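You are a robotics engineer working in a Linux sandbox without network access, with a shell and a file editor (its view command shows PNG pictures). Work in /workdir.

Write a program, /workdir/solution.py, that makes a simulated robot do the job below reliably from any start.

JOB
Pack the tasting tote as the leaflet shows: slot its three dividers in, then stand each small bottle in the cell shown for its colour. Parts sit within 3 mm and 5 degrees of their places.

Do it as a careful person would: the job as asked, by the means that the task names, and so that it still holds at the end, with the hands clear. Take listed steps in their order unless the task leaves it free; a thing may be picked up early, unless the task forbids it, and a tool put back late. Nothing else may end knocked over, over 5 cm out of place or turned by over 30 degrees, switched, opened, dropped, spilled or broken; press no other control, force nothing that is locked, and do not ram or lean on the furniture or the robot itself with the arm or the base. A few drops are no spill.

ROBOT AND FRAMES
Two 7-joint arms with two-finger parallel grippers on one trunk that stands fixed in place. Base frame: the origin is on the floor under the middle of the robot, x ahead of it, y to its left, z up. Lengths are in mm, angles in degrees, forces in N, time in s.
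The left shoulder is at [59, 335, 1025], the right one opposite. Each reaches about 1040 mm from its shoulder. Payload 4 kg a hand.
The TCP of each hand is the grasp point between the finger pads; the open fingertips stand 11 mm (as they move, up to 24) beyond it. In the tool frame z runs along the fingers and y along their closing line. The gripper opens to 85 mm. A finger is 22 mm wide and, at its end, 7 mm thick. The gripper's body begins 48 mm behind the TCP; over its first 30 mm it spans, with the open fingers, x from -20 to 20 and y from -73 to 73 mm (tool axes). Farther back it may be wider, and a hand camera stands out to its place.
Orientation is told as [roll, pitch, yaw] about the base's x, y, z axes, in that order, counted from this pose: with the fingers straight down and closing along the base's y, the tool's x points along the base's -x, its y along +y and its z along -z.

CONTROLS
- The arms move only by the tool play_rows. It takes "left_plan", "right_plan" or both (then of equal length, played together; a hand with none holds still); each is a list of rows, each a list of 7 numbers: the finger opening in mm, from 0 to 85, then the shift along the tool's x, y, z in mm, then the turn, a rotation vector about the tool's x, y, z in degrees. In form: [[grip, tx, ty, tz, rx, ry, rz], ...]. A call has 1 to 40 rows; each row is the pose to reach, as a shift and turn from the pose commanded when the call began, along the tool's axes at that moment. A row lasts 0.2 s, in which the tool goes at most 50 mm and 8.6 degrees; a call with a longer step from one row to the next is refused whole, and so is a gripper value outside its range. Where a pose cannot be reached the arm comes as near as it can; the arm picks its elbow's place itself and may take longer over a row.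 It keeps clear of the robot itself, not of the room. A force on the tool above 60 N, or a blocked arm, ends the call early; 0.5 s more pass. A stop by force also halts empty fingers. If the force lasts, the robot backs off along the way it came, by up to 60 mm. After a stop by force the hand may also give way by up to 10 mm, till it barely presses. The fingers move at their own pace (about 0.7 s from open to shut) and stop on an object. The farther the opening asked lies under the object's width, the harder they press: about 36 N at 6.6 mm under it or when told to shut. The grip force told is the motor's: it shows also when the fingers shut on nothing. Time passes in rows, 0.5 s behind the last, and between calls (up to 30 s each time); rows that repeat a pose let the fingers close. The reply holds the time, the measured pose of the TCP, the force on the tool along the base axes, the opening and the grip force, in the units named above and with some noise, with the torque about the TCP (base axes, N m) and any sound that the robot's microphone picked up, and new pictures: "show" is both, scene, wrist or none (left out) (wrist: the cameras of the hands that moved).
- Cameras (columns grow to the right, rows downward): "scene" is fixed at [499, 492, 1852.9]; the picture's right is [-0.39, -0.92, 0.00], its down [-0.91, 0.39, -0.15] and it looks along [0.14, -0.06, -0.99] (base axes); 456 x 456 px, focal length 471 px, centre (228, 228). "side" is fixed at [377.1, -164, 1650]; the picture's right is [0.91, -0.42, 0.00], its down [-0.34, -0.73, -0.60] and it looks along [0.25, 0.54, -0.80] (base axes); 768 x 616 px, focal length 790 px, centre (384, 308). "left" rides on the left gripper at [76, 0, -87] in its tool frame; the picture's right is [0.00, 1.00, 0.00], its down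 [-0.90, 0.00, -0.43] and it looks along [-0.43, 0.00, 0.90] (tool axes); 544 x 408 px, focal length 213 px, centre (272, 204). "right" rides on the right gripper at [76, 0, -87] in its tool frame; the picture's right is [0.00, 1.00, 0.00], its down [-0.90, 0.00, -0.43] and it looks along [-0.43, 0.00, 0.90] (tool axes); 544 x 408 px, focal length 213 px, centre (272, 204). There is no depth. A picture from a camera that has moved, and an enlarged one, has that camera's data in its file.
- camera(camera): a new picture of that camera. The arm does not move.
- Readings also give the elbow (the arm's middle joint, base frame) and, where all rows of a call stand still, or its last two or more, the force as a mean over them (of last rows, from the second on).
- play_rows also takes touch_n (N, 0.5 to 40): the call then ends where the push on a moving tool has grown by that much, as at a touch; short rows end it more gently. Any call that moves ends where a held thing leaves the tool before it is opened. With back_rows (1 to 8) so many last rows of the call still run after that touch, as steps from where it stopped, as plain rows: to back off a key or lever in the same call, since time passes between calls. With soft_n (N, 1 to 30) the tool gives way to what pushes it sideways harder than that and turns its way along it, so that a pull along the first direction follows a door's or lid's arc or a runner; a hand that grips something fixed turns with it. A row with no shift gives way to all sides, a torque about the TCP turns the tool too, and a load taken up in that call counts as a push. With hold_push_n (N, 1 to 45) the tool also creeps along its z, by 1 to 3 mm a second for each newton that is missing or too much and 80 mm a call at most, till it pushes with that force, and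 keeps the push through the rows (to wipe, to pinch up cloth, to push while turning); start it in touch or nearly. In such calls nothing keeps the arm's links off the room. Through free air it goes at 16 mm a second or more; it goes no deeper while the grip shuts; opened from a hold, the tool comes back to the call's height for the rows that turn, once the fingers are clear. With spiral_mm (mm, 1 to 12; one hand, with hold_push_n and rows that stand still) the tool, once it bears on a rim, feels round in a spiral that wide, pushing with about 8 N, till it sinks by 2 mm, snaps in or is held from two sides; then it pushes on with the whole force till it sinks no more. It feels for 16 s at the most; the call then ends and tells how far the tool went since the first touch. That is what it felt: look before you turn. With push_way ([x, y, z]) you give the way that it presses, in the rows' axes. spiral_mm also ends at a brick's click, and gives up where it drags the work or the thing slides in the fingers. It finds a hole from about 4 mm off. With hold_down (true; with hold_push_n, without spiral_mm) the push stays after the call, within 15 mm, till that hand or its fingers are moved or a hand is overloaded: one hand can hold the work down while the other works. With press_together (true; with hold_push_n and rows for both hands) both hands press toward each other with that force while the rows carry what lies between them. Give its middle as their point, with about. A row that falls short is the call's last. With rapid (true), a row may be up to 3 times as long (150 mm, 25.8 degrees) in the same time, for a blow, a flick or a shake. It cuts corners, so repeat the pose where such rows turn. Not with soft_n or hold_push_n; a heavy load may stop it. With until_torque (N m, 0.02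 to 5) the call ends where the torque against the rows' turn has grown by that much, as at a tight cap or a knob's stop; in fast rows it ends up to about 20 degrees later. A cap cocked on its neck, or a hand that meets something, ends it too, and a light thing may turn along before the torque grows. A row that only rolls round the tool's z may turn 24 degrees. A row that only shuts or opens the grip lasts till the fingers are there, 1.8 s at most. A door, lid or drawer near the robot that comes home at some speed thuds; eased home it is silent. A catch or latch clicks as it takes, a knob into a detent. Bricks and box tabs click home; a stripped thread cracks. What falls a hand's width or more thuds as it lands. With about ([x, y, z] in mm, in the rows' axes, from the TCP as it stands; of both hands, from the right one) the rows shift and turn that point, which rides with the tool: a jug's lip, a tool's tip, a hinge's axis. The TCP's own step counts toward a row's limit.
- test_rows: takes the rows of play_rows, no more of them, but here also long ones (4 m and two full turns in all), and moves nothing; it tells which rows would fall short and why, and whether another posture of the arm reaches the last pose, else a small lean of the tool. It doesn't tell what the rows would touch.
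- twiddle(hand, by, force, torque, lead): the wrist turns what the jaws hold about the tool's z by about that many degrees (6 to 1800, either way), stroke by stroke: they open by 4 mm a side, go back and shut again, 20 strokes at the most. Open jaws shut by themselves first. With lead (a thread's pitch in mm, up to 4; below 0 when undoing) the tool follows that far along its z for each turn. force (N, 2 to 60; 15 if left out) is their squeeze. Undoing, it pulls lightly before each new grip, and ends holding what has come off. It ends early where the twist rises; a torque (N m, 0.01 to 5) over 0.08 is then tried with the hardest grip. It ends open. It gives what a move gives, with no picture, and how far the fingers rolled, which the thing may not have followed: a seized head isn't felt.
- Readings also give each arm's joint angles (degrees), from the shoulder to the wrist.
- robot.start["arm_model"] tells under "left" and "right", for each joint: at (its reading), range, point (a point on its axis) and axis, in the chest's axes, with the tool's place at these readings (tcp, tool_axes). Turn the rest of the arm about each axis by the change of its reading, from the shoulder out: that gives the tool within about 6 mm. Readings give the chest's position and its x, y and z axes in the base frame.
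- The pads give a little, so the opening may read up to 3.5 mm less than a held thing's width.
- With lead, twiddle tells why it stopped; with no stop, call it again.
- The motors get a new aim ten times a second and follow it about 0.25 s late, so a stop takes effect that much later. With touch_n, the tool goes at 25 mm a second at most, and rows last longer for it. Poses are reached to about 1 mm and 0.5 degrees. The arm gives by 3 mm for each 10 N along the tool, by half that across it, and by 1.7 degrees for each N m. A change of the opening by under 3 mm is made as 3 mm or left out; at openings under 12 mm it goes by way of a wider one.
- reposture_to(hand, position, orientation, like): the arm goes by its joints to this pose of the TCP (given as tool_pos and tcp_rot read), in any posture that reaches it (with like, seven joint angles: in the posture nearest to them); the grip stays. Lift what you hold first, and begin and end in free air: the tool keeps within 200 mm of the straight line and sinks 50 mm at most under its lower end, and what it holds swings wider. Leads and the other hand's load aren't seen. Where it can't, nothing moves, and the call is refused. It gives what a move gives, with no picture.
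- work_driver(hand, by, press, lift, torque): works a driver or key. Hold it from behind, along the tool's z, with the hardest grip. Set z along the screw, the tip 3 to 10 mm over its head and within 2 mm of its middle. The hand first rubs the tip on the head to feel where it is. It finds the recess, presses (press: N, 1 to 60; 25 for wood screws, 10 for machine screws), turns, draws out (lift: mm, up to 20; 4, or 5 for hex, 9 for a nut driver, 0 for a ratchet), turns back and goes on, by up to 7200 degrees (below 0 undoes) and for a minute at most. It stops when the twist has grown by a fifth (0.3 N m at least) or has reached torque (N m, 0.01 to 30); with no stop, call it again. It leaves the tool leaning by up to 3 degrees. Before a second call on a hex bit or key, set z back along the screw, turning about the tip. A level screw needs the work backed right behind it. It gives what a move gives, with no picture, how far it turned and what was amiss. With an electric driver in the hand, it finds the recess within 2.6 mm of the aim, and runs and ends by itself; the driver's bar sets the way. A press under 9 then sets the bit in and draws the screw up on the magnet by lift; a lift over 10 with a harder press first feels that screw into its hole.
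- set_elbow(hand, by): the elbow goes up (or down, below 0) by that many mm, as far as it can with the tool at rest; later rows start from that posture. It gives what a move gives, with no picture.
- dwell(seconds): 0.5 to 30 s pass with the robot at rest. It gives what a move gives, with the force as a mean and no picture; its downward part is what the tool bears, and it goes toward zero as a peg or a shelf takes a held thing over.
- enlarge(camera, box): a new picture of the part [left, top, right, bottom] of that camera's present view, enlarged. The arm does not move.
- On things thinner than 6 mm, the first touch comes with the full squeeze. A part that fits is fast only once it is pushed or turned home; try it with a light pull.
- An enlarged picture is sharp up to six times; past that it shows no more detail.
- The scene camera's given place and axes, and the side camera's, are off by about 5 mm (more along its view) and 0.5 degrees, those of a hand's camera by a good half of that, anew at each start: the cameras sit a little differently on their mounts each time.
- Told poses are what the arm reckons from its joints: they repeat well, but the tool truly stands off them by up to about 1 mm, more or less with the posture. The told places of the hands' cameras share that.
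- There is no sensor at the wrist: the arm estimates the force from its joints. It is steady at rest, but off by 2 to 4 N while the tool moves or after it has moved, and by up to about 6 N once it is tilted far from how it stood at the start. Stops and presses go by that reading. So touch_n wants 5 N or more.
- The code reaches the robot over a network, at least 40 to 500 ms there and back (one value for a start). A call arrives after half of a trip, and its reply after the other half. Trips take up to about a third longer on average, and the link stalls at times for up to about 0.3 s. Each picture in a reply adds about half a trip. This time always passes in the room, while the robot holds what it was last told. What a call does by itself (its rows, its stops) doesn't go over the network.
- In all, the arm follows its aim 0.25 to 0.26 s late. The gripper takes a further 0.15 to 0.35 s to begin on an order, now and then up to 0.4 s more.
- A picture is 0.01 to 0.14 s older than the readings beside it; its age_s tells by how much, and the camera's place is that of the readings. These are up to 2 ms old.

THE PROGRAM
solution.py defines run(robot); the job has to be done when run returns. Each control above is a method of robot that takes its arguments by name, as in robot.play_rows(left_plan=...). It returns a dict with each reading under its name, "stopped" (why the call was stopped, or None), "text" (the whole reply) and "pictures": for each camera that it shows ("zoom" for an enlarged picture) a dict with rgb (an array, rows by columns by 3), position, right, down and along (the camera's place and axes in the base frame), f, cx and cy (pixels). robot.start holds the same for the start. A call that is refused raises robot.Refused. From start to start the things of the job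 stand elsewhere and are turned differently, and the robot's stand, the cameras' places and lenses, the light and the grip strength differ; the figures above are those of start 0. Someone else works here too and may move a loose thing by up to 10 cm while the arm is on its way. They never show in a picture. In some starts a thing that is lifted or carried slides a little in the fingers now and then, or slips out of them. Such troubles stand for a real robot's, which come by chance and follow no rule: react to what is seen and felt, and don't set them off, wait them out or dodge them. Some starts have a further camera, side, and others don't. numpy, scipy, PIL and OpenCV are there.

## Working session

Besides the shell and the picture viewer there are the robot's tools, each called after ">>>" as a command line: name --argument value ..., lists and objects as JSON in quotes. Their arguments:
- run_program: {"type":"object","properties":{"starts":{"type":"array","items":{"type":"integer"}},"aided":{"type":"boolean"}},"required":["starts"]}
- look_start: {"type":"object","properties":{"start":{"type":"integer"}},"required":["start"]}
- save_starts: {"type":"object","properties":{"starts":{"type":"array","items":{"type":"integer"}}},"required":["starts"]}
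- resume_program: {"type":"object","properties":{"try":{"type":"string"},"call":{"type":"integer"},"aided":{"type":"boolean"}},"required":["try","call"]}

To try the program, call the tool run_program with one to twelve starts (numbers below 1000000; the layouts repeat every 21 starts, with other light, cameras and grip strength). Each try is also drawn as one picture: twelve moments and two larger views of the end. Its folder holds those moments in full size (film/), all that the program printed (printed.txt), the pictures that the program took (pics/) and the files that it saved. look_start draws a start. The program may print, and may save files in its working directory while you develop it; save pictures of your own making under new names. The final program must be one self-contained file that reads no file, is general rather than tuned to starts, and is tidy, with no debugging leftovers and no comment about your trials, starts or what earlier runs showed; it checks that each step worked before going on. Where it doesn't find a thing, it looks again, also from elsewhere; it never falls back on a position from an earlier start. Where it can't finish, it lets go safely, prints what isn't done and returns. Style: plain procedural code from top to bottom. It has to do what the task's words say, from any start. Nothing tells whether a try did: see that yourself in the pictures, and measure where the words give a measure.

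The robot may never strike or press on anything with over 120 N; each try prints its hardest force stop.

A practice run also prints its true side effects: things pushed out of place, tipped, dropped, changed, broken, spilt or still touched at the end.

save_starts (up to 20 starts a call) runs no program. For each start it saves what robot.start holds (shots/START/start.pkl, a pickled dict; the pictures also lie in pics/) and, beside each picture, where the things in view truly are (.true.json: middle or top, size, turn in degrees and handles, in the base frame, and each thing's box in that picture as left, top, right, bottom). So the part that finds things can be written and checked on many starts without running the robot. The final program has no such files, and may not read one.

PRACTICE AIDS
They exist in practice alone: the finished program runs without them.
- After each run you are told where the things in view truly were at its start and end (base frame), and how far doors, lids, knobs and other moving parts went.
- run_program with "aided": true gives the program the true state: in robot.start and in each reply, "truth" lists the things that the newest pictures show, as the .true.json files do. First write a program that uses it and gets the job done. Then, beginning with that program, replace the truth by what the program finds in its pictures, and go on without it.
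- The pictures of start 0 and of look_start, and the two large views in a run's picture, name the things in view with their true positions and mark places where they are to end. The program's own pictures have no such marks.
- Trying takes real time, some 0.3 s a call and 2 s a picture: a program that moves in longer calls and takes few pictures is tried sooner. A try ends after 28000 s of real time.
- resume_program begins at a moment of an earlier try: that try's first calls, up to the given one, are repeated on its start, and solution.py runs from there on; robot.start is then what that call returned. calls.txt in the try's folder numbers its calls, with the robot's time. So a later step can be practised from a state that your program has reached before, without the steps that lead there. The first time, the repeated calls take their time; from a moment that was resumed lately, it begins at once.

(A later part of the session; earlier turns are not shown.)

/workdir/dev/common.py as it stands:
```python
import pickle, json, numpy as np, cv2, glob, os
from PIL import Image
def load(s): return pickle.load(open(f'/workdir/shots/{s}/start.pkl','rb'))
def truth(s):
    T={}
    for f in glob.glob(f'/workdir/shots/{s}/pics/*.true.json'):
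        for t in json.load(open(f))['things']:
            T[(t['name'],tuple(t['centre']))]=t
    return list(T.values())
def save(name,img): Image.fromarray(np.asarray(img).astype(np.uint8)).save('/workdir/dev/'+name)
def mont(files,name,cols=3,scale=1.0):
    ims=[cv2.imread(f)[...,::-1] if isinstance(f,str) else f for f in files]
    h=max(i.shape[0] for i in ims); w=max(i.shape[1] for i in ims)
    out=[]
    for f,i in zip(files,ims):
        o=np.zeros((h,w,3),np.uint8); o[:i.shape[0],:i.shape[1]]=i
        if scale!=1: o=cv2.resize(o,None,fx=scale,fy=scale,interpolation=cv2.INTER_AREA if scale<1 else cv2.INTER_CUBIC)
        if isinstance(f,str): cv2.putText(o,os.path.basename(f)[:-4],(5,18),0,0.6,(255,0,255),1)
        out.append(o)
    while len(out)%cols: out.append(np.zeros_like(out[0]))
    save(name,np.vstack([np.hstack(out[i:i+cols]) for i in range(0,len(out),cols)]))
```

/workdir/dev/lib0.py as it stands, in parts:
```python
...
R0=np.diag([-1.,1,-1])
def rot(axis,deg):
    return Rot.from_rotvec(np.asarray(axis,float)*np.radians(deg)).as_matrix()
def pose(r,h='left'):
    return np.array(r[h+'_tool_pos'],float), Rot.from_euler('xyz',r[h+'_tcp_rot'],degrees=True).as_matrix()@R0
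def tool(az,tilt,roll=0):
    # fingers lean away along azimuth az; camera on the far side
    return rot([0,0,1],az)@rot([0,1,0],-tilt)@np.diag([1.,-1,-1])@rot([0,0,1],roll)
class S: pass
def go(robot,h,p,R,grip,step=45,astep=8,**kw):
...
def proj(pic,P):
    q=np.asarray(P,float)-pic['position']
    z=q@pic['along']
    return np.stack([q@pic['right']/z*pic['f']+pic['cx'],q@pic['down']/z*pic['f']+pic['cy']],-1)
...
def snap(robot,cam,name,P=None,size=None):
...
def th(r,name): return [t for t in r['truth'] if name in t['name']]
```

```bash
cd /workdir/runs; ls; cat 006*/printed.txt | cut -c1-230 | head -120
```

```text
003_start0
004_start0
005_start0
006_start0
go right [ 380 -300 1150] err [ -1.8  77.3 -12.3] [  0.29  -0.21 -24.8 ] None [-28.7, 50.3, -122.7, 85.7, 47.2, 117.2, 175.3] F [-0.3, 0.3, 2.3] w 85.2 3.9
go right [ 470  -20 1090] err [ -91.9 -199.8   46.4] [  30.05   95.51 -142.44] None [-28.1, 50.2, -122.7, 86.2, 47.7, 117.1, 175.9] F [-0.1, -1.4, 1.6] w 85.2 4.6
go left [ 450  450 1080] err [ 0.6 -0.5  0.2] [0.2 0.1 0. ] None [-8.5, 13.3, 11.1, 85.1, -2.3, 81.9, -70.4] F [-1.3, 2.3, 0.3] w 85.2 7.8
go left [ 560  400 1100] err [-0.3  0.3 -0.3] [-0.36 -0.1  -0.07] None [-13.5, 9.2, -2.6, 91.9, -5.6, 54.4, 13.3] F [-1.2, 0.9, 0.5] w 85.2 11.0
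go left [ 560.  230. 1080.] err [-0.4 -0.2 -0.1] [ 0.48  0.15 -0.  ] None [6.5, 28.3, -9.1, 63.2, 4.7, 89.0, 5.4] F [-0.5, 1.6, 0.1] w 45.2 12.8
go left [ 560.  230. 1080.] err [ 0.2 -0.1  1. ] [-0.44 -0.05 -0.1 ] None [16.4, 27.5, 9.9, 64.0, -5.0, 88.7, -77.4] F [-0.8, 1.8, -0.5] w 45.2 16.2
go left [602.8 604.3 995. ] err [-0.1  0.6 -0.9] [ 0.14  0.03 -0.08] None [-36.0, 40.8, -9.8, 58.0, -2.4, 76.9, 62.4] F [-0.7, 0.9, 0.5] w 20.4 20.0
go left [602.8 604.3 885. ] err [-0.6 -0.7  0.4] [-0.03  0.14  0.28] None [-37.2, 45.7, -11.4, 69.6, -0.7, 60.7, 62.5] F [-0.8, 1.8, 1.2] w 20.4 21.4
go left [602.8 604.3 845. ] err [0.3 0.  0. ] [-0.22 -0.34 -0.2 ] None [-37.6, 48.5, -11.7, 72.3, -0.6, 55.1, 63.8] F [-0.5, 1.5, 0.4] w 20.4 23.9
go left [602.8 604.3 845. ] err [0.5 0.  0.4] [-0.08  0.05  0.28] None [-37.2, 48.5, -11.3, 71.9, -0.5, 55.5, 63.0] F [-0.3, 1.7, 1.2] w 4.0 24.9
go left [602.8 604.3 845. ] err [-0.4  0.1  0.2] [ 0.3  -0.08 -0.15] None [-37.3, 48.3, -11.4, 72.5, -0.3, 55.0, 63.4] F [-0.4, -0.4, 0.5] w 4.0 25.9
32.0
   T grasped [([627.0, 643.0, 798.0], -33.0, 0), ([602.0, 605.0, 798.0], -33.0, 0)]
go left [602.8 604.3 885. ] err [ 0.8  0.3 -0.5] [-0.17  0.11 -0.03] None [-37.3, 46.1, -11.6, 69.0, -0.7, 61.0, 62.9] F [-0.4, 1.5, 0.0] w 4.0 27.4
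   T lifted [([627.0, 643.0, 798.0], -33.0, 0), ([604.0, 605.0, 837.0], -33.0, 0)]
go left [ 602.8  604.3 1075. ] err [-0.1 -1.2  0.1] [ 0.19  0.11 -0.08] None [-35.6, 40.4, -11.5, 44.1, -1.1, 91.0, 60.1] F [0.1, 0.0, 0.4] w 4.0 29.3
   T lifted [([627.0, 643.0, 798.0], -33.0, 0), ([602.0, 603.0, 1028.0], -33.0, 0)]
go left [ 560.  230. 1080.] err [0.7 0.  0.9] [-0.16 -0.15 -0.02] None [1.3, 20.8, -13.2, 75.9, 3.5, 73.7, 6.1] F [-1.5, 2.4, 0.5] w 4.0 31.8
   T station [([627.0, 643.0, 798.0], -33.0, 0), ([560.0, 230.0, 1033.0], -20.0, 0)]
reach 667.0585298384419
go left [ 738.   353.5 1022. ] err [-0.3  0.8 -1.2] [ 0.1   0.   -0.08] None [-3.7, 47.7, -4.6, 39.3, 3.6, 83.1, -0.2] F [0.3, 0.9, -0.5] w 4.0 33.9
go left [738.  353.5 934. ] err [-0.5  0.2  0.7] [ 0.1   0.   -0.08] None [-4.0, 48.9, -4.6, 52.7, 3.7, 68.5, -0.7] F [-1.0, 1.2, -0.9] w 4.0 35.1
   T hover [([627.0, 643.0, 798.0], -33.0, 0), ([738.0, 353.0, 887.0], 1.0, 0)]
go left [738.  353.5 838. ] err [-0.1 -0.1  7.3] [0.1  0.1  0.32] stopped in row 21 (left hand): the force on the tool changed by as much as was asked; the commanded pose now lies on the row's line, as far along as the tool got [-
 about the tool's z of: [200.0, -200.0]
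chest position: [0.0, 0.1, 1024.6]
chest axes: [[1.0, 0.0, 0.0], [0.0, 1.0, 0.0], [0.0, 0.0, 1.0]]
stopped in row 21 (left hand): the force on the tool changed by as much as was asked; the commanded pose now lies on the row's line, as far along as the tool got
   T in [([627.0, 643.0, 798.0], -33.0, 0), ([738.0, 353.0, 798.0], 1.0, 0)]
   T  [([737.0, 382.0, 784.0], -89.0, 0)]
go left [737.9 353.4 845.3] err [-0.1  0.   0. ] [ 0.1   0.1  -0.18] None [-4.0, 53.4, -4.2, 60.4, 3.9, 56.4, -1.0] F [-0.9, 2.0, 0.7] w 20.0 41.4
go left [737.9 353.4 845.3] err [-0.1 -0.1  0. ] [0.1  0.1  0.32] None [-3.8, 53.4, -4.0, 60.4, 3.9, 56.4, -1.5] F [-0.7, 1.7, 0.3] w 20.0 42.3
go left [737.9 353.4 995.3] err [-0.5  1.1  0.1] [-0.1  -0.2  -0.12] None [-3.8, 47.4, -4.2, 44.5, 3.1, 78.0, -0.1] F [-0.9, 1.4, 1.4] w 20.0 43.9
   T left [([627.0, 643.0, 798.0], -33.0, 0), ([738.0, 354.0, 798.0], 1.0, 0)]
   T  [([737.0, 382.0, 784.0], -89.0, 0)]
go left [626.8 642.3 995. ] err [ 0.9 -1.3 -0.8] [-0.05 -0.08 -0.1 ] None [-38.3, 48.2, -14.5, 44.3, 1.9, 83.6, 61.9] F [-1.3, 1.3, 0.6] w 20.0 46.8
go left [626.8 642.3 885. ] err [-0.3  1.3  0. ] [-0.05 -0.08 -0.1 ] None [-39.5, 51.8, -14.3, 57.5, 2.2, 67.1, 63.3] F [-0.7, 1.1, 0.8] w 20.0 49.0
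go left [626.8 642.3 845. ] err [-0.4 -0.9 -0.5] [-0.14 -0.03  0.28] None [-39.4, 54.0, -13.9, 60.9, 2.4, 61.6, 63.2] F [0.0, 1.4, 1.3] w 20.0 51.5
go left [626.8 642.3 845. ] err [0.3 0.  0.5] [ 0.03  0.22 -0.12] None [-39.2, 54.2, -13.8, 60.0, 2.6, 62.4, 63.4] F [-0.5, 0.8, -0.1] w 4.0 53.0
go left [626.8 642.3 845. ] err [0.3 0.1 0.5] [ 0.03  0.22 -0.12] None [-39.2, 54.2, -13.8, 60.0, 2.6, 62.4, 63.4] F [-0.5, 0.8, -0.2] w 4.0 53.9
32.1
   T grasped [([627.0, 643.0, 798.0], -33.0, 0), ([738.0, 354.0, 798.0], 1.0, 0)]
go left [626.8 642.3 885. ] err [-0.3  0.4 -0.3] [ 0.3  -0.44 -0.11] None [-39.4, 51.4, -14.2, 58.4, 2.3, 66.1, 63.2] F [-0.9, 1.9, 0.5] w 4.0 55.5
   T lifted [([627.0, 643.0, 837.0], -33.0, 1), ([738.0, 354.0, 798.0], 1.0, 0)]
go left [ 626.8  642.3 1075. ] err [0.3 0.3 0.2] [-0.25  0.16  0.15] None [-36.1, 50.7, -13.5, 23.8, 1.5, 101.6, 61.1] F [-1.9, 1.6, -0.1] w 4.0 57.2
   T lifted [([627.0, 642.0, 1028.0], -33.0, 0), ([738.0, 354.0, 798.0], 1.0, 0)]
go left [ 560.  230. 1080.] err [ 1.  -0.3 -1. ] [ 0.19 -0.07  0.13] None [-1.3, 21.4, -17.6, 75.9, 5.8, 73.7, 4.2] F [-0.6, 1.6, 0.5] w 4.0 60.2
   T station [([561.0, 229.0, 1031.0], -20.0, 0), ([738.0, 354.0, 798.0], 1.0, 0)]
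reach 670.0562176284323
go left [ 737.   410.5 1022. ] err [-0.3 -0.3 -1.2] [-0.2  -0.   -0.13] None [-10.0, 48.7, -8.4, 37.5, 5.4, 84.1, 4.1] F [-0.8, 1.1, 0.0] w 4.0 62.5
go left [737.  410.5 934. ] err [0.4 0.3 0.6] [0.2  0.1  0.23] None [-10.3, 50.0, -7.9, 50.8, 5.8, 69.6, 3.0] F [-1.1, 1.9, -0.1] w 4.0 63.7
   T hover [([738.0, 411.0, 887.0], 1.0, 0), ([738.0, 354.0, 798.0], 1.0, 0)]
go left [737.  410.5 838. ] err [ 0.1 -0.2  7.3] [0.19 0.2  0.13] stopped in row 21 (left hand): the force on the tool changed by as much as was asked; the commanded pose now lies on the row's line, as far along as the tool got [-
 about the tool's z of: [200.0, -200.0]
chest position: [0.0, 0.1, 1024.6]
chest axes: [[1.0, 0.0, 0.0], [0.0, 1.0, 0.0], [0.0, 0.0, 1.0]]
stopped in row 21 (left hand): the force on the tool changed by as much as was asked; the commanded pose now lies on the row's line, as far along as the tool got
   T in [([737.0, 410.0, 798.0], 1.0, 0), ([738.0, 354.0, 798.0], 1.0, 0)]
   T  [([737.0, 382.0, 784.0], -89.0, 0)]
go left [737.1 410.3 845.3] err [-0.1  0.  -0.1] [0.19 0.2  0.13] None [-10.3, 54.2, -7.2, 59.0, 6.1, 57.3, 2.6] F [0.2, 1.0, 0.4] w 20.0 70.0
go left [737.1 410.3 845.3] err [-0.1  0.1  0.2] [ 0.01 -0.3   0.2 ] None [-10.6, 53.9, -7.4, 59.8, 6.0, 56.4, 2.7] F [-1.1, 1.2, 0.6] w 20.0 71.0
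go left [737.1 410.3 995.3] err [0.6 0.4 0.2] [ 0.  -0.1 -0.3] None [-10.0, 48.7, -7.5, 42.2, 4.9, 79.3, 4.2] F [-0.5, 1.4, 0.3] w 20.0 72.6
   T left [([737.0, 411.0, 798.0], 1.0, 0), ([738.0, 354.0, 798.0], 1.0, 0)]
   T  [([737.0, 382.0, 784.0], -89.0, 0)]
go left [ 650.8  680.3 1017. ] err [-0.1  0.5 -0.8] [-0.14  0.33 -0.05] None [-36.5, 60.8, -15.0, 13.4, 4.3, 102.3, 63.7] F [-1.0, 1.7, 1.5] w 20.0 75.0
go left [650.8 680.3 907. ] err [ 0.2 -0.4 -0.3] [-0.05 -0.08 -0.2 ] None [-39.6, 58.1, -15.5, 40.2, 4.1, 78.3, 64.2] F [-1.7, 0.8, -0.2] w 20.0 76.4
go left [650.8 680.3 867. ] err [ 0.5 -0.6 -0.3] [-0.  -0.   0.3] None [-39.8, 59.5, -15.3, 44.5, 4.2, 72.6, 64.0] F [-2.6, 0.6, 1.5] w 20.0 78.9
go left [650.8 680.3 867. ] err [-0.2  0.5  0.4] [-0.05 -0.08 -0.2 ] None [-40.0, 59.6, -15.4, 44.3, 4.3, 72.8, 64.6] F [-1.4, 1.3, 0.7] w 4.0 79.9
go left [650.8 680.3 867. ] err [ 0.7 -0.2  0.5] [ 0.03 -0.14  0.32] None [-39.9, 59.6, -15.2, 44.4, 4.2, 72.7, 64.1] F [-1.1, 1.2, 1.9] w 4.0 80.9
31.9
   T grasped [([653.0, 680.0, 809.0], -33.0, 0)]
go left [650.8 680.3 907. ] err [-0.2 -0.2 -1.1] [-0.08  0.05 -0.22] None [-39.5, 58.2, -15.3, 40.0, 4.0, 78.6, 64.3] F [-0.9, 0.5, -0.1] w 4.0 82.4
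   T lifted [([652.0, 680.0, 848.0], -33.0, 0)]
go left [ 650.8  680.3 1097. ] err [ -0.9  -0.8 -58.9] [ 0.03 -0.14 -0.08] None [-35.1, 64.0, -13.9, 1.4, 3.8, 110.4, 64.0] F [-0.6, 1.3, -0.1] w 4.0 84.4
   T lifted [([651.0, 679.0, 980.0], -33.0, 0)]
go left [ 560.  230. 1080.] err [ 0.2 -0.8 -0.9] [ 0.09 -0.03 -0.08] None [-0.4, 21.1, -16.1, 76.1, 5.0, 73.6, 4.8] F [-0.8, 1.3, 0.1] w 4.0 88.0
   T station [([561.0, 228.0, 1020.0], -20.0, 0)]
reach 730.4793307868588
go left [ 737.5  382.  1044. ] err [-18.4 -14.4   3. ] [0.29 0.12 7.08] None [-8.1, 63.3, -22.7, 1.7, 11.7, 114.7, 84.8] F [-1.1, 1.9, 0.2] w 4.0 90.9
go left [737.5 382.  974. ] err [ 0.5 -0.6  0.3] [-0.2   0.1  -0.12] None [-11.0, 65.9, -25.1, 10.7, 13.0, 105.1, 92.8] F [-1.1, 2.0, -0.6] w 4.0 92.1
   T hover [([739.0, 381.0, 916.0], -89.0, 0)]
go left [737.5 382.  860. ] err [-0.1 -0.   7.5] [-0.3  -0.2  -0.06] stopped in row 24 (left hand): the force on the tool changed by as much as was asked; the commanded pose now lies on the row's line, as far along as the tool got
n about the tool's z of: [90.0, -280.0]
chest position: [0.0, 0.1, 1024.6]
chest axes: [[1.0, 0.0, 0.0], [0.0, 1.0, 0.0], [0.0, 0.0, 1.0]]
stopped in row 24 (left hand): the force on the tool changed by as much as was asked; the commanded pose now lies on the row's line, as far along as the tool got
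   T in [([738.0, 381.0, 809.0], -89.0, 0)]
   T  [([738.0, 382.0, 784.0], -89.0, 0)]
go left [737.4 382.  867.5] err [0. 0. 0.] [-0.3  -0.2  -0.06] None [-15.6, 64.5, -25.4, 35.5, 12.6, 82.8, 91.4] F [-1.1, 1.9, 1.4] w 20.0 99.5
go left [737.4 382.  867.5] err [ 0.1 -0.1  0. ] [ 0.4   0.01 -0.  ] None [-15.1, 64.6, -25.0, 35.0, 12.9, 83.3, 91.1] F [-0.8, 1.8, 0.0] w 20.0 100.5
go left [ 737.4  382.  1017.5] err [ -0.3   0.1 -26.7] [ 0.1  -0.1   0.12] None [-9.1, 68.3, -23.4, 1.3, 12.7, 111.4, 93.7] F [-1.4, 1.8, -0.2] w 20.0 102.2
   T left [([739.0, 381.0, 809.0], -89.0, 0)]
   T  [([738.0, 382.0, 784.0], -89.0, 0)]
```

```bash
cd /workdir/dev; python3 -c "
from common import *
d='/workdir/runs/006_start0/'
mont([d+n+'.png' for n in 'p0a p0b p0d p1d p2b p2d'.split()],'m.png')
mont([d+n+'.png' for n in 'p0e p2e p2f b1'.split()],'m2.png',2,1)
"
```

```text
(no output)
```

View /workdir/dev/m.png

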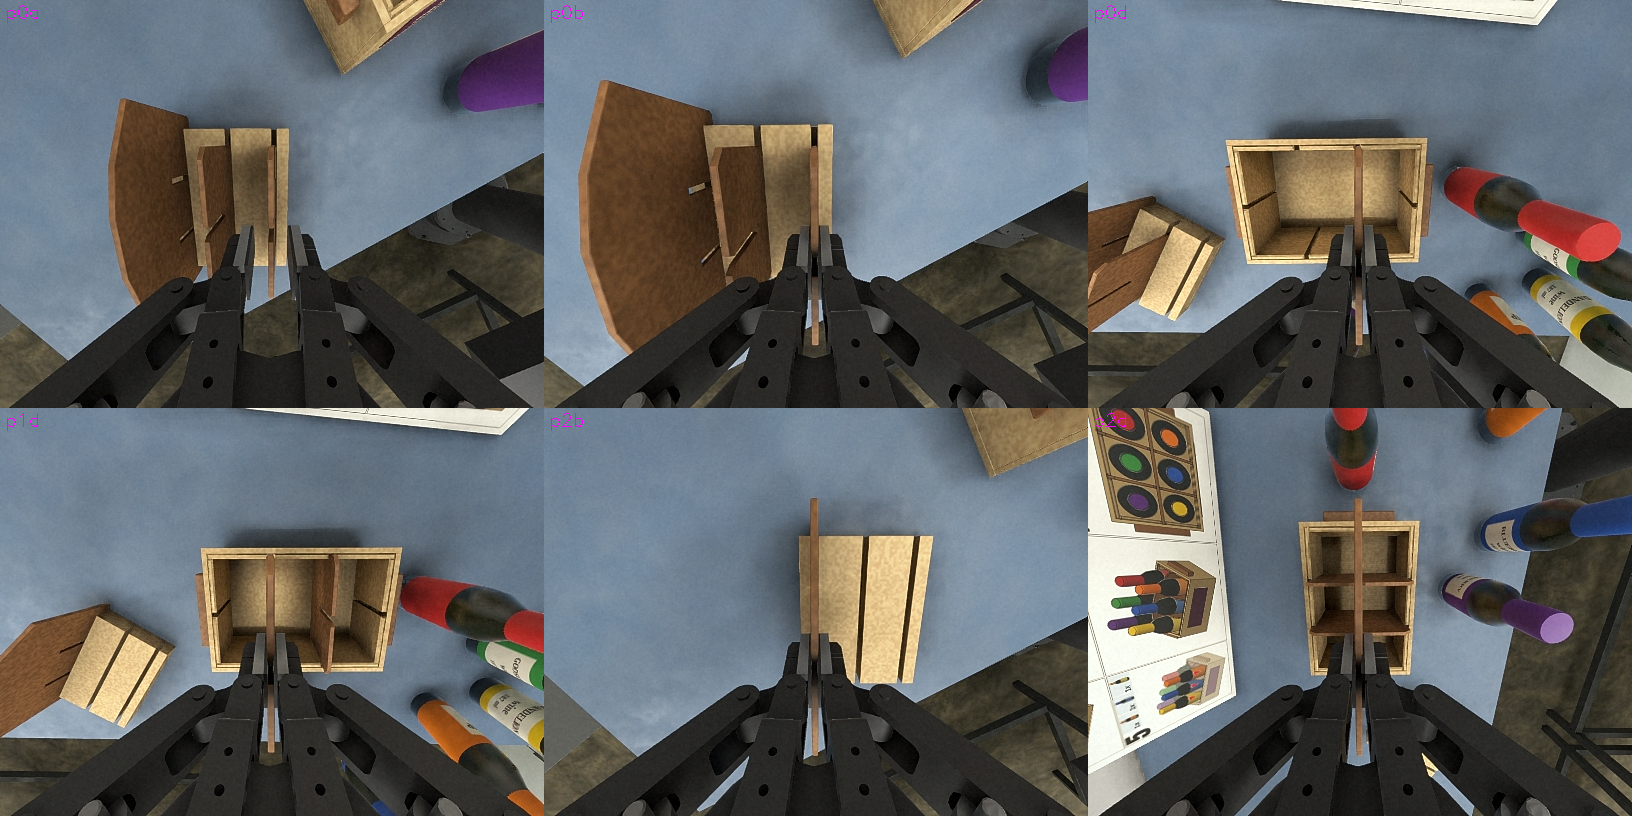

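View /workdir/dev/m2.png

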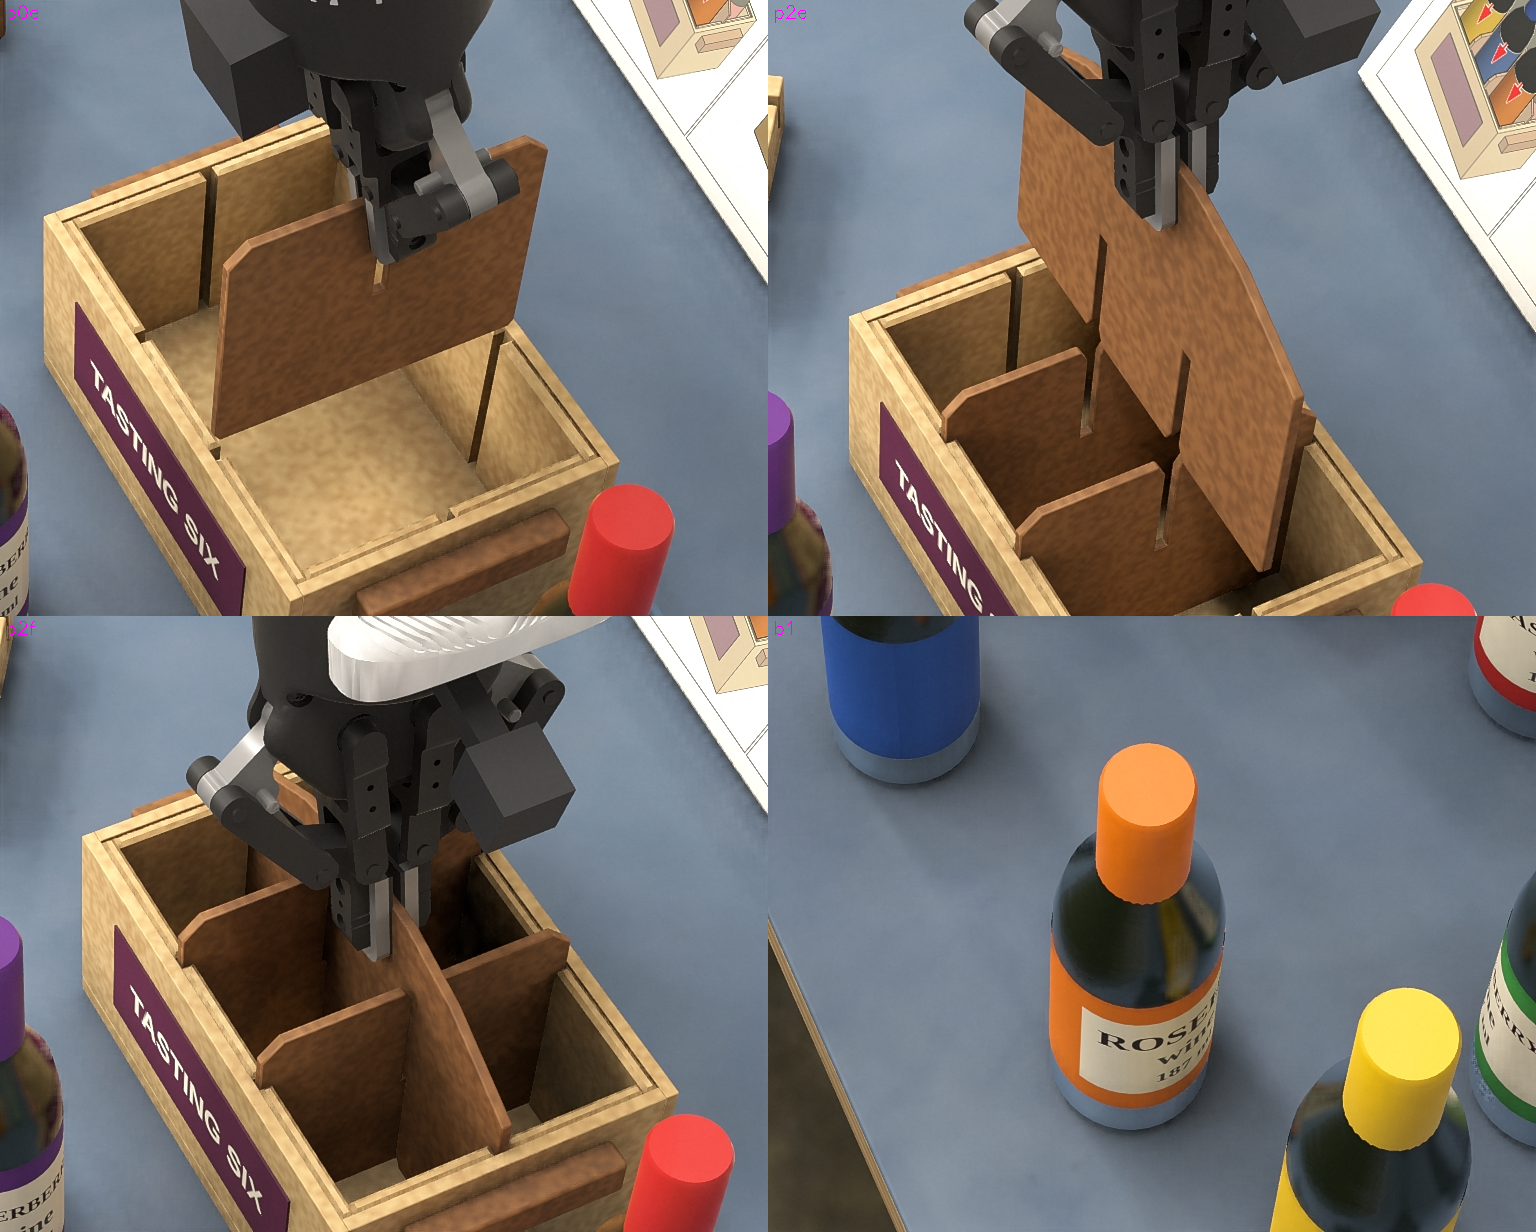

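```bash
cd /workdir/dev; cat > e3.py <<'E'
def show(name,lab=''):
    print('   T',lab,[(t['centre'],t['yaw'],t['tilt']) for t in th(S.r,name)])
def run(robot):
    S.r=robot.start
    go(robot,'right',[450,-200,1150],rot([0,0,1],-90)@R0,85)
    go(robot,'right',[520,-70,1090],tool(70,60),85)
    go(robot,'left',[450,450,1080],rot([0,0,1],-90)@R0,85)
    go(robot,'left',[560,400,1100],tool(0,25),85)
    ST=np.array([620,230,1060.])
    go(robot,'left',ST,tool(-20,0),45)
    snap(robot,'right','g0');snap(robot,'right','g1',ST+[0,0,70],300)
    go(robot,'left',ST,tool(70,0),45)
    snap(robot,'right','g2',ST+[0,0,70],300)
    snap(robot,'scene','s')
    ds=sorted(th(S.r,'short'),key=lambda t:t['centre'][1])[:1]+th(S.r,'long')
    for k,d in enumerate(ds):
        c=np.array(d['centre']); H=d['size'][2]; yaw=d['yaw']
        n=np.array([-np.sin(np.radians(yaw)),np.cos(np.radians(yaw)),0])
        tilt=10
        top=c+[0,0,H/2-3]-n*1.5
        R=tool(yaw,tilt)
        go(robot,'left',top+[0,0,150],R,20)
        go(robot,'left',top,R,20)
        go(robot,'left',top,R,0)
        go(robot,'left',top+[0,0,160],R,0); show(d['name'],'lifted')
        go(robot,'left',ST+[0,0,20],tool(-20,tilt),0); show(d['name'],'station')
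        snap(robot,'right',f'p{k}c',ST-[0,0,30],170+50*k)
        go(robot,'left',top+[0,0,160],R,0)
        go(robot,'left',top+[0,0,30],R,0)
        go(robot,'left',top,R,0,touch_n=8)
        go(robot,'left',top,R,20)
        go(robot,'left',top+[0,0,160],R,20);show(d['name'],'back');show('stand')
    b=th(S.r,'elder')[0]
    top=np.array(b['centre']); top[2]=922
    R=tool(0,30)
    go(robot,'left',top+[0,0,100],R,50)
    snap(robot,'left','b0')
    go(robot,'left',top+[0,0,40],R,50)
    snap(robot,'left','b1')
    go(robot,'left',top,R,50)
    snap(robot,'left','b2')
    go(robot,'left',top,R,0); show('elder')
    snap(robot,'left','b3')
    go(robot,'left',top+[0,0,210],R,0); show('elder'); print(robot.dwell(seconds=0.5)['left_contact_force'])
    go(robot,'left',ST+[0,0,90],tool(-20,30),0); show('elder')
    snap(robot,'right','b4',ST+[0,0,10],300)
    snap(robot,'left','b5')
    go(robot,'left',[737+28.5,382+57,1040],tool(0,30),0); show('elder')
    snap(robot,'left','b6')
    go(robot,'left',[737+28.5,382+57,925],tool(0,30),0,step=5,touch_n=8); show('elder')
    snap(robot,'left','b7')
    p,_=pose(S.r)
    go(robot,'left',p,R,40);go(robot,'left',p+[0,0,50],R,40); show('elder')
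E
cat lib0.py e3.py > ../solution.py
```

```text
(no output)
```

>>> run_program --starts '[0]' --aided true

```text
start 0: the program ran to its end; ended at 78 s after 51 calls; force stops 0; side effects: none; picture: runs/007_start0/film.png
truly, at the start (base frame, mm): tasting tote middle [737.0, 382.0, 784.0], turned -89.0 degrees; short divider middle [626.0, 641.0, 798.0], turned -33.0 degrees; short divider middle [602.0, 603.0, 798.0], turned -33.0 degrees; long divider middle [650.0, 679.0, 809.0], turned -33.0 degrees; small elderberry bottle middle [591.0, 373.0, 832.0], turned 7.0 degrees; small gooseberry bottle middle [679.0, 97.0, 832.0], turned -126.0 degrees; small raspberry bottle middle [747.0, 218.0, 832.0], turned -26.0 degrees; small dandelion bottle middle [593.0, 68.0, 832.0], turned 148.0 degrees; small blueberry bottle middle [548.0, 292.0, 832.0], turned 154.0 degrees; small rosehip bottle middle [564.0, 157.0, 832.0], turned 18.0 degrees; divider stand middle [625.0, 640.0, 754.0], turned -123.0 degrees
truly, at the end (base frame, mm): tasting tote middle [737.0, 382.0, 784.0], turned -89.0 degrees; short divider middle [625.0, 640.0, 798.0], turned -33.0 degrees; short divider middle [601.0, 603.0, 798.0], turned -33.0 degrees; long divider middle [651.0, 678.0, 809.0], turned -33.0 degrees; small elderberry bottle middle [766.0, 439.0, 840.0], turned 7.0 degrees; small gooseberry bottle middle [679.0, 97.0, 832.0], turned -126.0 degrees; small raspberry bottle middle [747.0, 218.0, 832.0], turned -26.0 degrees; small dandelion bottle middle [593.0, 68.0, 832.0], turned 148.0 degrees; small blueberry bottle middle [548.0, 292.0, 832.0], turned 154.0 degrees; small rosehip bottle middle [564.0, 157.0, 832.0], turned 18.0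 degrees; leaflet middle [1041.0, 356.0, 873.0], turned -94.0 degrees; divider stand middle [625.0, 640.0, 754.0], turned -123.0 degrees
.2, 57.3, -10.7, 42.9, 0.1, 76.1, 65.8] F [-0.8, 1.5, 0.4] w 4.0 50.8
go left [649.2 677.7 867. ] err [ 1.2 -0.6  2.9] [ 0.41  0.09 -0.15] None [-38.1, 58.5, -10.6, 45.2, 0.3, 72.5, 65.9] F [-0.4, 1.2, 4.0] w 4.0 52.8
go left [649.2 677.7 867. ] err [-0.7  0.8 -2.5] [-0.38 -0.23 -0.04] None [-38.8, 58.8, -11.0, 45.8, -0.2, 71.9, 66.5] F [-0.8, 0.9, 0.6] w 20.0 53.8
go left [ 649.2  677.7 1027. ] err [ 0.3 -0.3  0.3] [-0.14 -0.03 -0.02] None [-35.9, 59.6, -10.1, 13.4, -0.3, 102.9, 64.0] F [-1.6, 1.1, 0.7] w 20.0 55.5
   T back [([651.0, 678.0, 809.0], -33.0, 0)]
   T  [([625.0, 640.0, 754.0], -123.0, 0)]
go left [ 591.  373. 1022.] err [ 0.   0.  -0.1] [ 0.09 -0.1  -0.05] None [-9.1, 13.7, -2.9, 103.6, -4.6, 32.8, 9.7] F [-0.9, 0.5, -0.5] w 50.0 58.5
go left [591. 373. 962.] err [ 0.   0.6 -1.3] [ 0.   0.1 -0.1] None [-9.8, 18.5, -3.8, 109.8, -5.6, 22.1, 11.3] F [-0.8, 1.5, 1.1] w 50.0 59.8
go left [591. 373. 922.] err [ 0.  -0.3  0.4] [ 0.   0.1 -0.1] None [-10.2, 22.3, -4.5, 113.2, -6.1, 15.0, 12.0] F [-1.0, 0.1, 0.5] w 50.0 60.9
go left [591. 373. 922.] err [-0.1  0.2  0.4] [-0.   0.1  0.3] None [-9.7, 22.3, -4.0, 113.2, -6.0, 14.9, 11.5] F [-0.3, -0.1, 1.4] w 25.6 62.5
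   T  [([591.0, 374.0, 833.0], 7.0, 0)]
go left [ 591.  373. 1132.] err [-0.3  0.  -0.7] [-0.17  0.1  -0.1 ] None [-8.2, 9.2, -1.6, 88.2, -4.1, 53.0, 8.3] F [-1.3, 1.5, -3.2] w 25.6 64.5
   T  [([592.0, 373.0, 1042.0], 6.0, 1)]
[-0.9, 1.5, -3.3]
go left [ 620.  230. 1150.] err [ 0.1 -0.3  0.4] [ 0.18 -0.28 -0.05] None [0.0, 14.4, -8.8, 78.5, -4.3, 57.6, 13.5] F [-0.4, 1.0, -3.0] w 25.6 67.1
   T  [([622.0, 230.0, 1061.0], -14.0, 1)]
go left [ 765.5  439.  1040. ] err [-0.3  1.  -1. ] [-0.   0.3  0.2] None [-11.6, 36.9, -0.7, 62.9, -6.4, 51.1, 13.8] F [0.1, 0.0, -4.3] w 25.6 69.7
   T  [([766.0, 440.0, 949.0], 7.0, 1)]
go left [765.5 439.  925. ] err [ 0.7 -0.1  5.1] [-0.17 -0.2   0.1 ] stopped in row 24 (left hand): the force on the tool changed by as much as was asked; the commanded pose now lies on the row's line, as far along as the tool got [-12.6, 41.9, -2.3, 74.8, -7.5, 34.0, 16.2] F [0.4, 1.2, -1.4] w 25.6 75.5
   T  [([767.0, 439.0, 841.0], 7.0, 0)]
go left [766.2 438.9 930.1] err [0.  0.  0.1] [-0.17 -0.2   0.1 ] None [-12.6, 41.9, -2.3, 74.7, -7.5, 34.0, 16.2] F [-0.1, -0.2, -0.2] w 40.0 77.1
go left [766.2 438.9 980.1] err [ 0.  -0.1 -0.1] [ 0.52  0.2  -0.3 ] None [-11.8, 39.1, -1.4, 70.0, -6.5, 41.6, 15.2] F [-0.7, 0.8, 0.1] w 40.0 78.3
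   T  [([766.0, 439.0, 840.0], 7.0, 0)]
```

```bash
cd /workdir/dev; head -3 ../runs/007*/printed.txt; grep '  T' ../runs/007*/printed.txt | head -7;  python3 -c "
from common import *
d='/workdir/runs/007_start0/'
mont([d+n+'.png' for n in 'g0 g1 g2 p0c p1c b4 b0 b1 b2 b3 b5 b6'.split()],'m.png')
"
```

```text
go right [ 450 -200 1150] err [ 0.2 -0.4  0.8] [0.  0.  0.1] None [33.0, 13.5, 20.4, 72.3, -4.7, 95.0, 76.5] F [-0.2, 0.1, 1.2] w 85.2 3.2
go right [ 520  -70 1090] err [ 0.3  0.3 -1.1] [ 0.13  0.06 -0.23] None [11.0, 15.8, 12.4, 110.9, -77.2, 60.2, 117.1] F [-5.0, -0.8, 4.0] w 85.2 5.6
go left [ 450  450 1080] err [ 0.5 -0.5  0.1] [0.2 0.1 0.2] None [-8.5, 13.2, 11.1, 85.1, -2.3, 81.9, -70.5] F [-1.0, 1.6, 0.1] w 85.2 8.8
   T lifted [([626.0, 641.0, 798.0], -33.0, 2), ([600.0, 603.0, 958.0], -33.0, 0)]
   T station [([626.0, 641.0, 798.0], -33.0, 2), ([619.0, 230.0, 1034.0], -20.0, 0)]
   T back [([626.0, 641.0, 798.0], -33.0, 2), ([601.0, 603.0, 798.0], -33.0, 0)]
   T  [([625.0, 640.0, 754.0], -123.0, 0)]
   T lifted [([650.0, 678.0, 971.0], -33.0, 0)]
   T station [([619.0, 229.0, 1022.0], -20.0, 0)]
   T back [([651.0, 678.0, 809.0], -33.0, 0)]
```

View /workdir/dev/m.png

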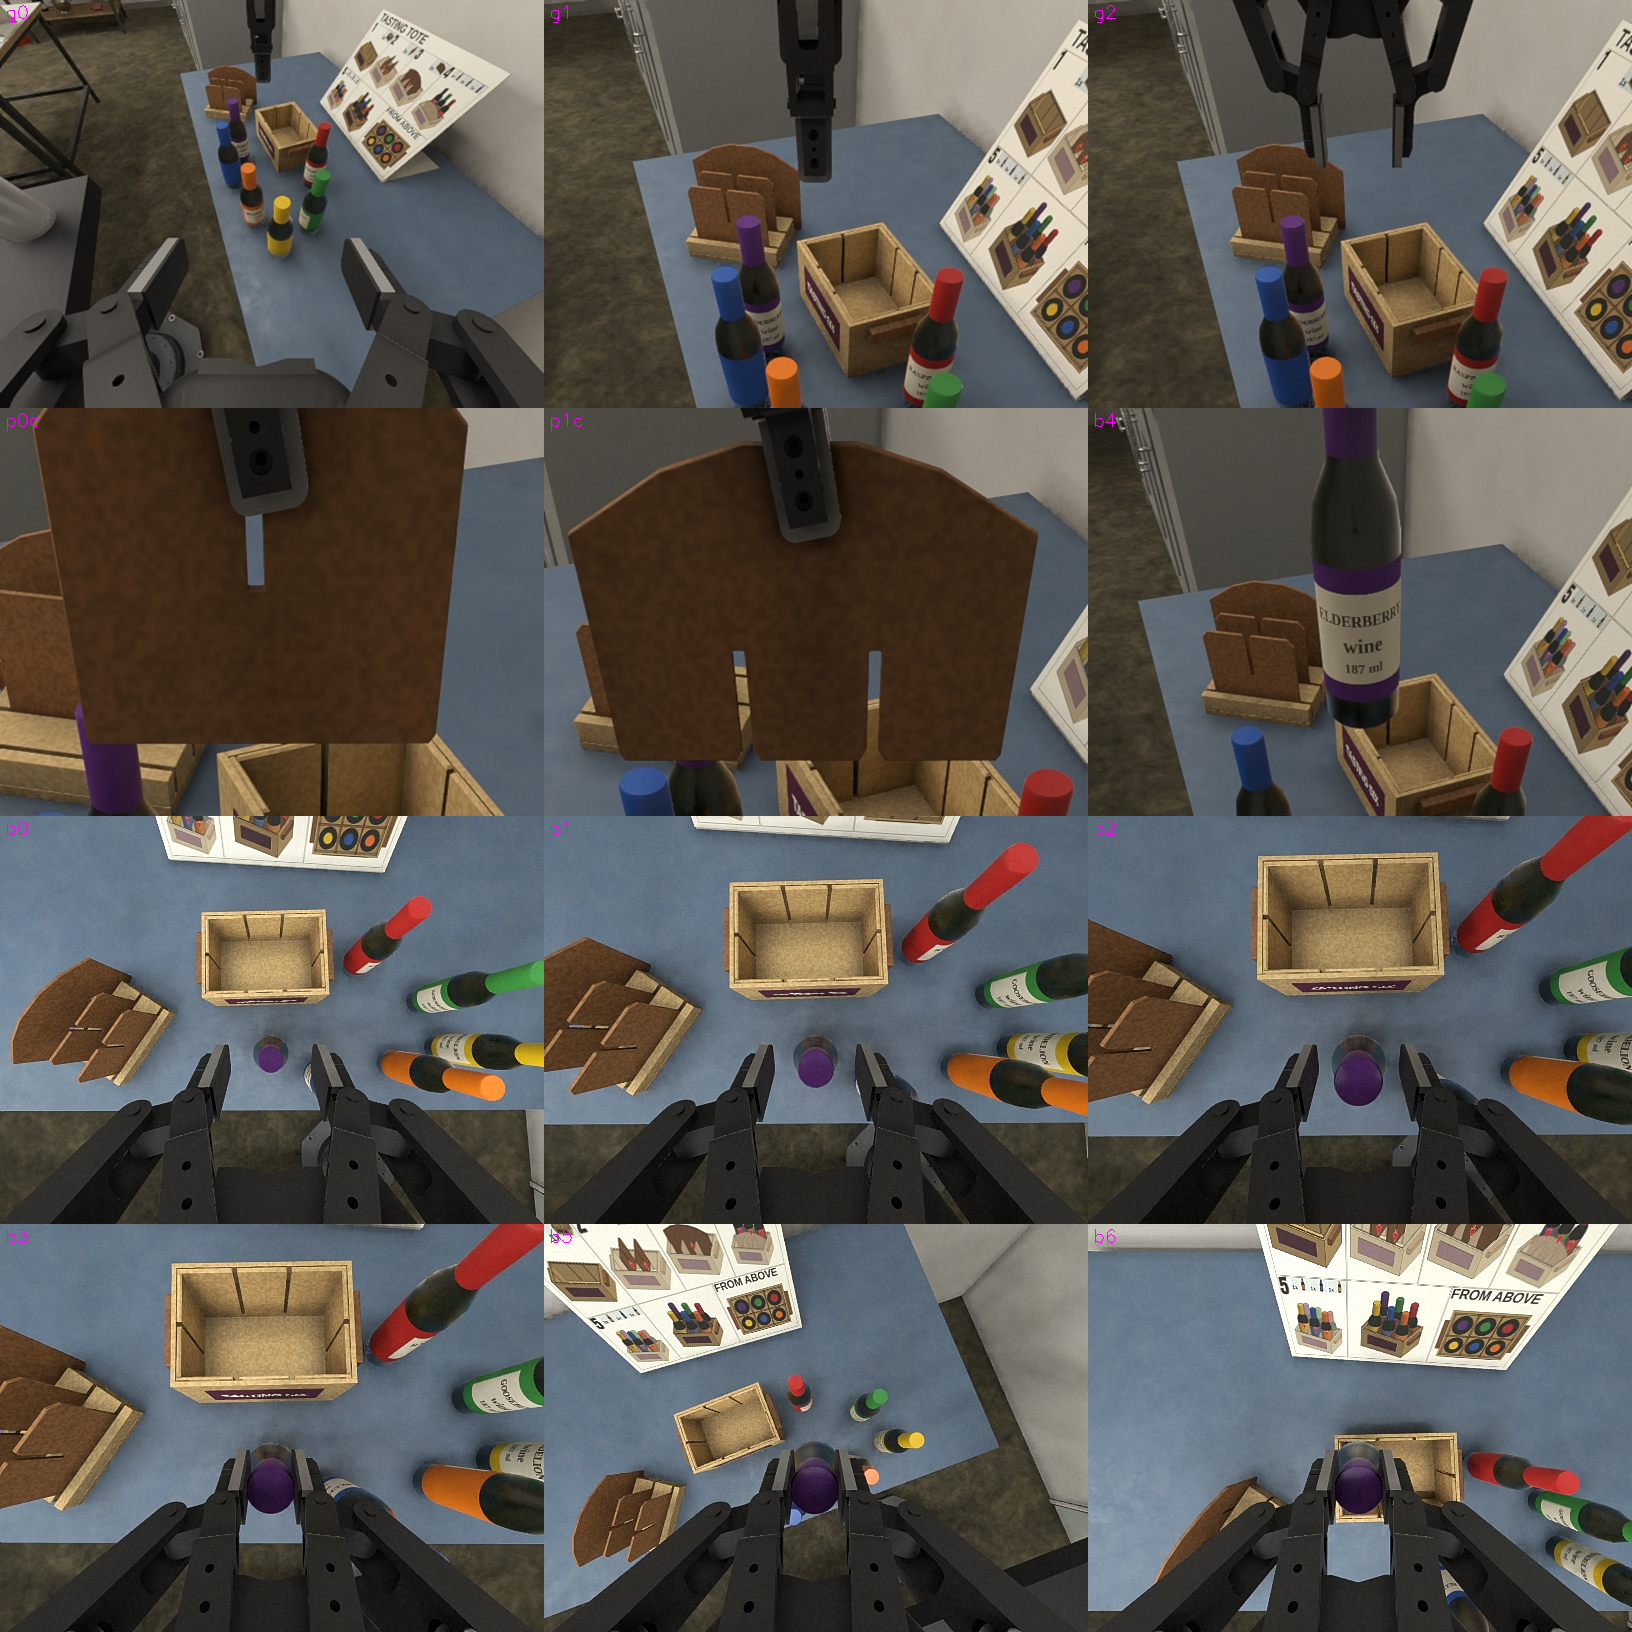

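```bash
cd /workdir/dev; cat > meas2.py <<'E'
from common import *
from scipy.spatial.transform import Rotation as Rot
import lib0
L={l['name']:l for l in pickle.load(open('/workdir/runs/007_start0/log.pkl','rb'))}
def rect(l,az,off,xr,zr,s=4):
    p,R=lib0.pose(l['r']); ex=np.array([np.cos(np.radians(az)),np.sin(np.radians(az)),0]); n=np.array([-ex[1],ex[0],0])
    u=np.arange(xr[0]*s,xr[1]*s)/s; v=np.arange(zr[1]*s,zr[0]*s,-1)/s
    P=p+off*n+u[None,:,None]*ex+v[:,None,None]*np.array([0,0,1.])
    uv=lib0.proj(l['pic'],P)-.5
    im=cv2.remap(l['pic']['rgb'],uv[...,0].astype('f4'),uv[...,1].astype('f4'),cv2.INTER_CUBIC)
    im=(255*(im/255.)**0.7).astype(np.uint8)
    for x in range(xr[0],xr[1],10):
        for z in range(zr[0],zr[1],10):
            cv2.circle(im,((x-xr[0])*s,(zr[1]-z)*s),1,(255,0,255) if x%50 or z%50 else (0,255,255),-1)
    for x in range(xr[0],xr[1],20): cv2.putText(im,str(x),((x-xr[0])*s,12),0,.4,(255,255,0))
    for z in range(zr[0],zr[1],20): cv2.putText(im,str(z),(0,(zr[1]-z)*s),0,.4,(255,255,0))
    return im
mont([rect(L['p0c'],-20,-2,(-100,100),(-130,20)),rect(L['p1c'],-20,-2,(-100,100),(-130,20)),rect(L['b4'],-20,0,(-100,100),(-190,10)),rect(L['g2'],-20,0,(-100,100),(-40,100))],'m.png',2)
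E
python3 meas2.py
```

```text
(no output)
```

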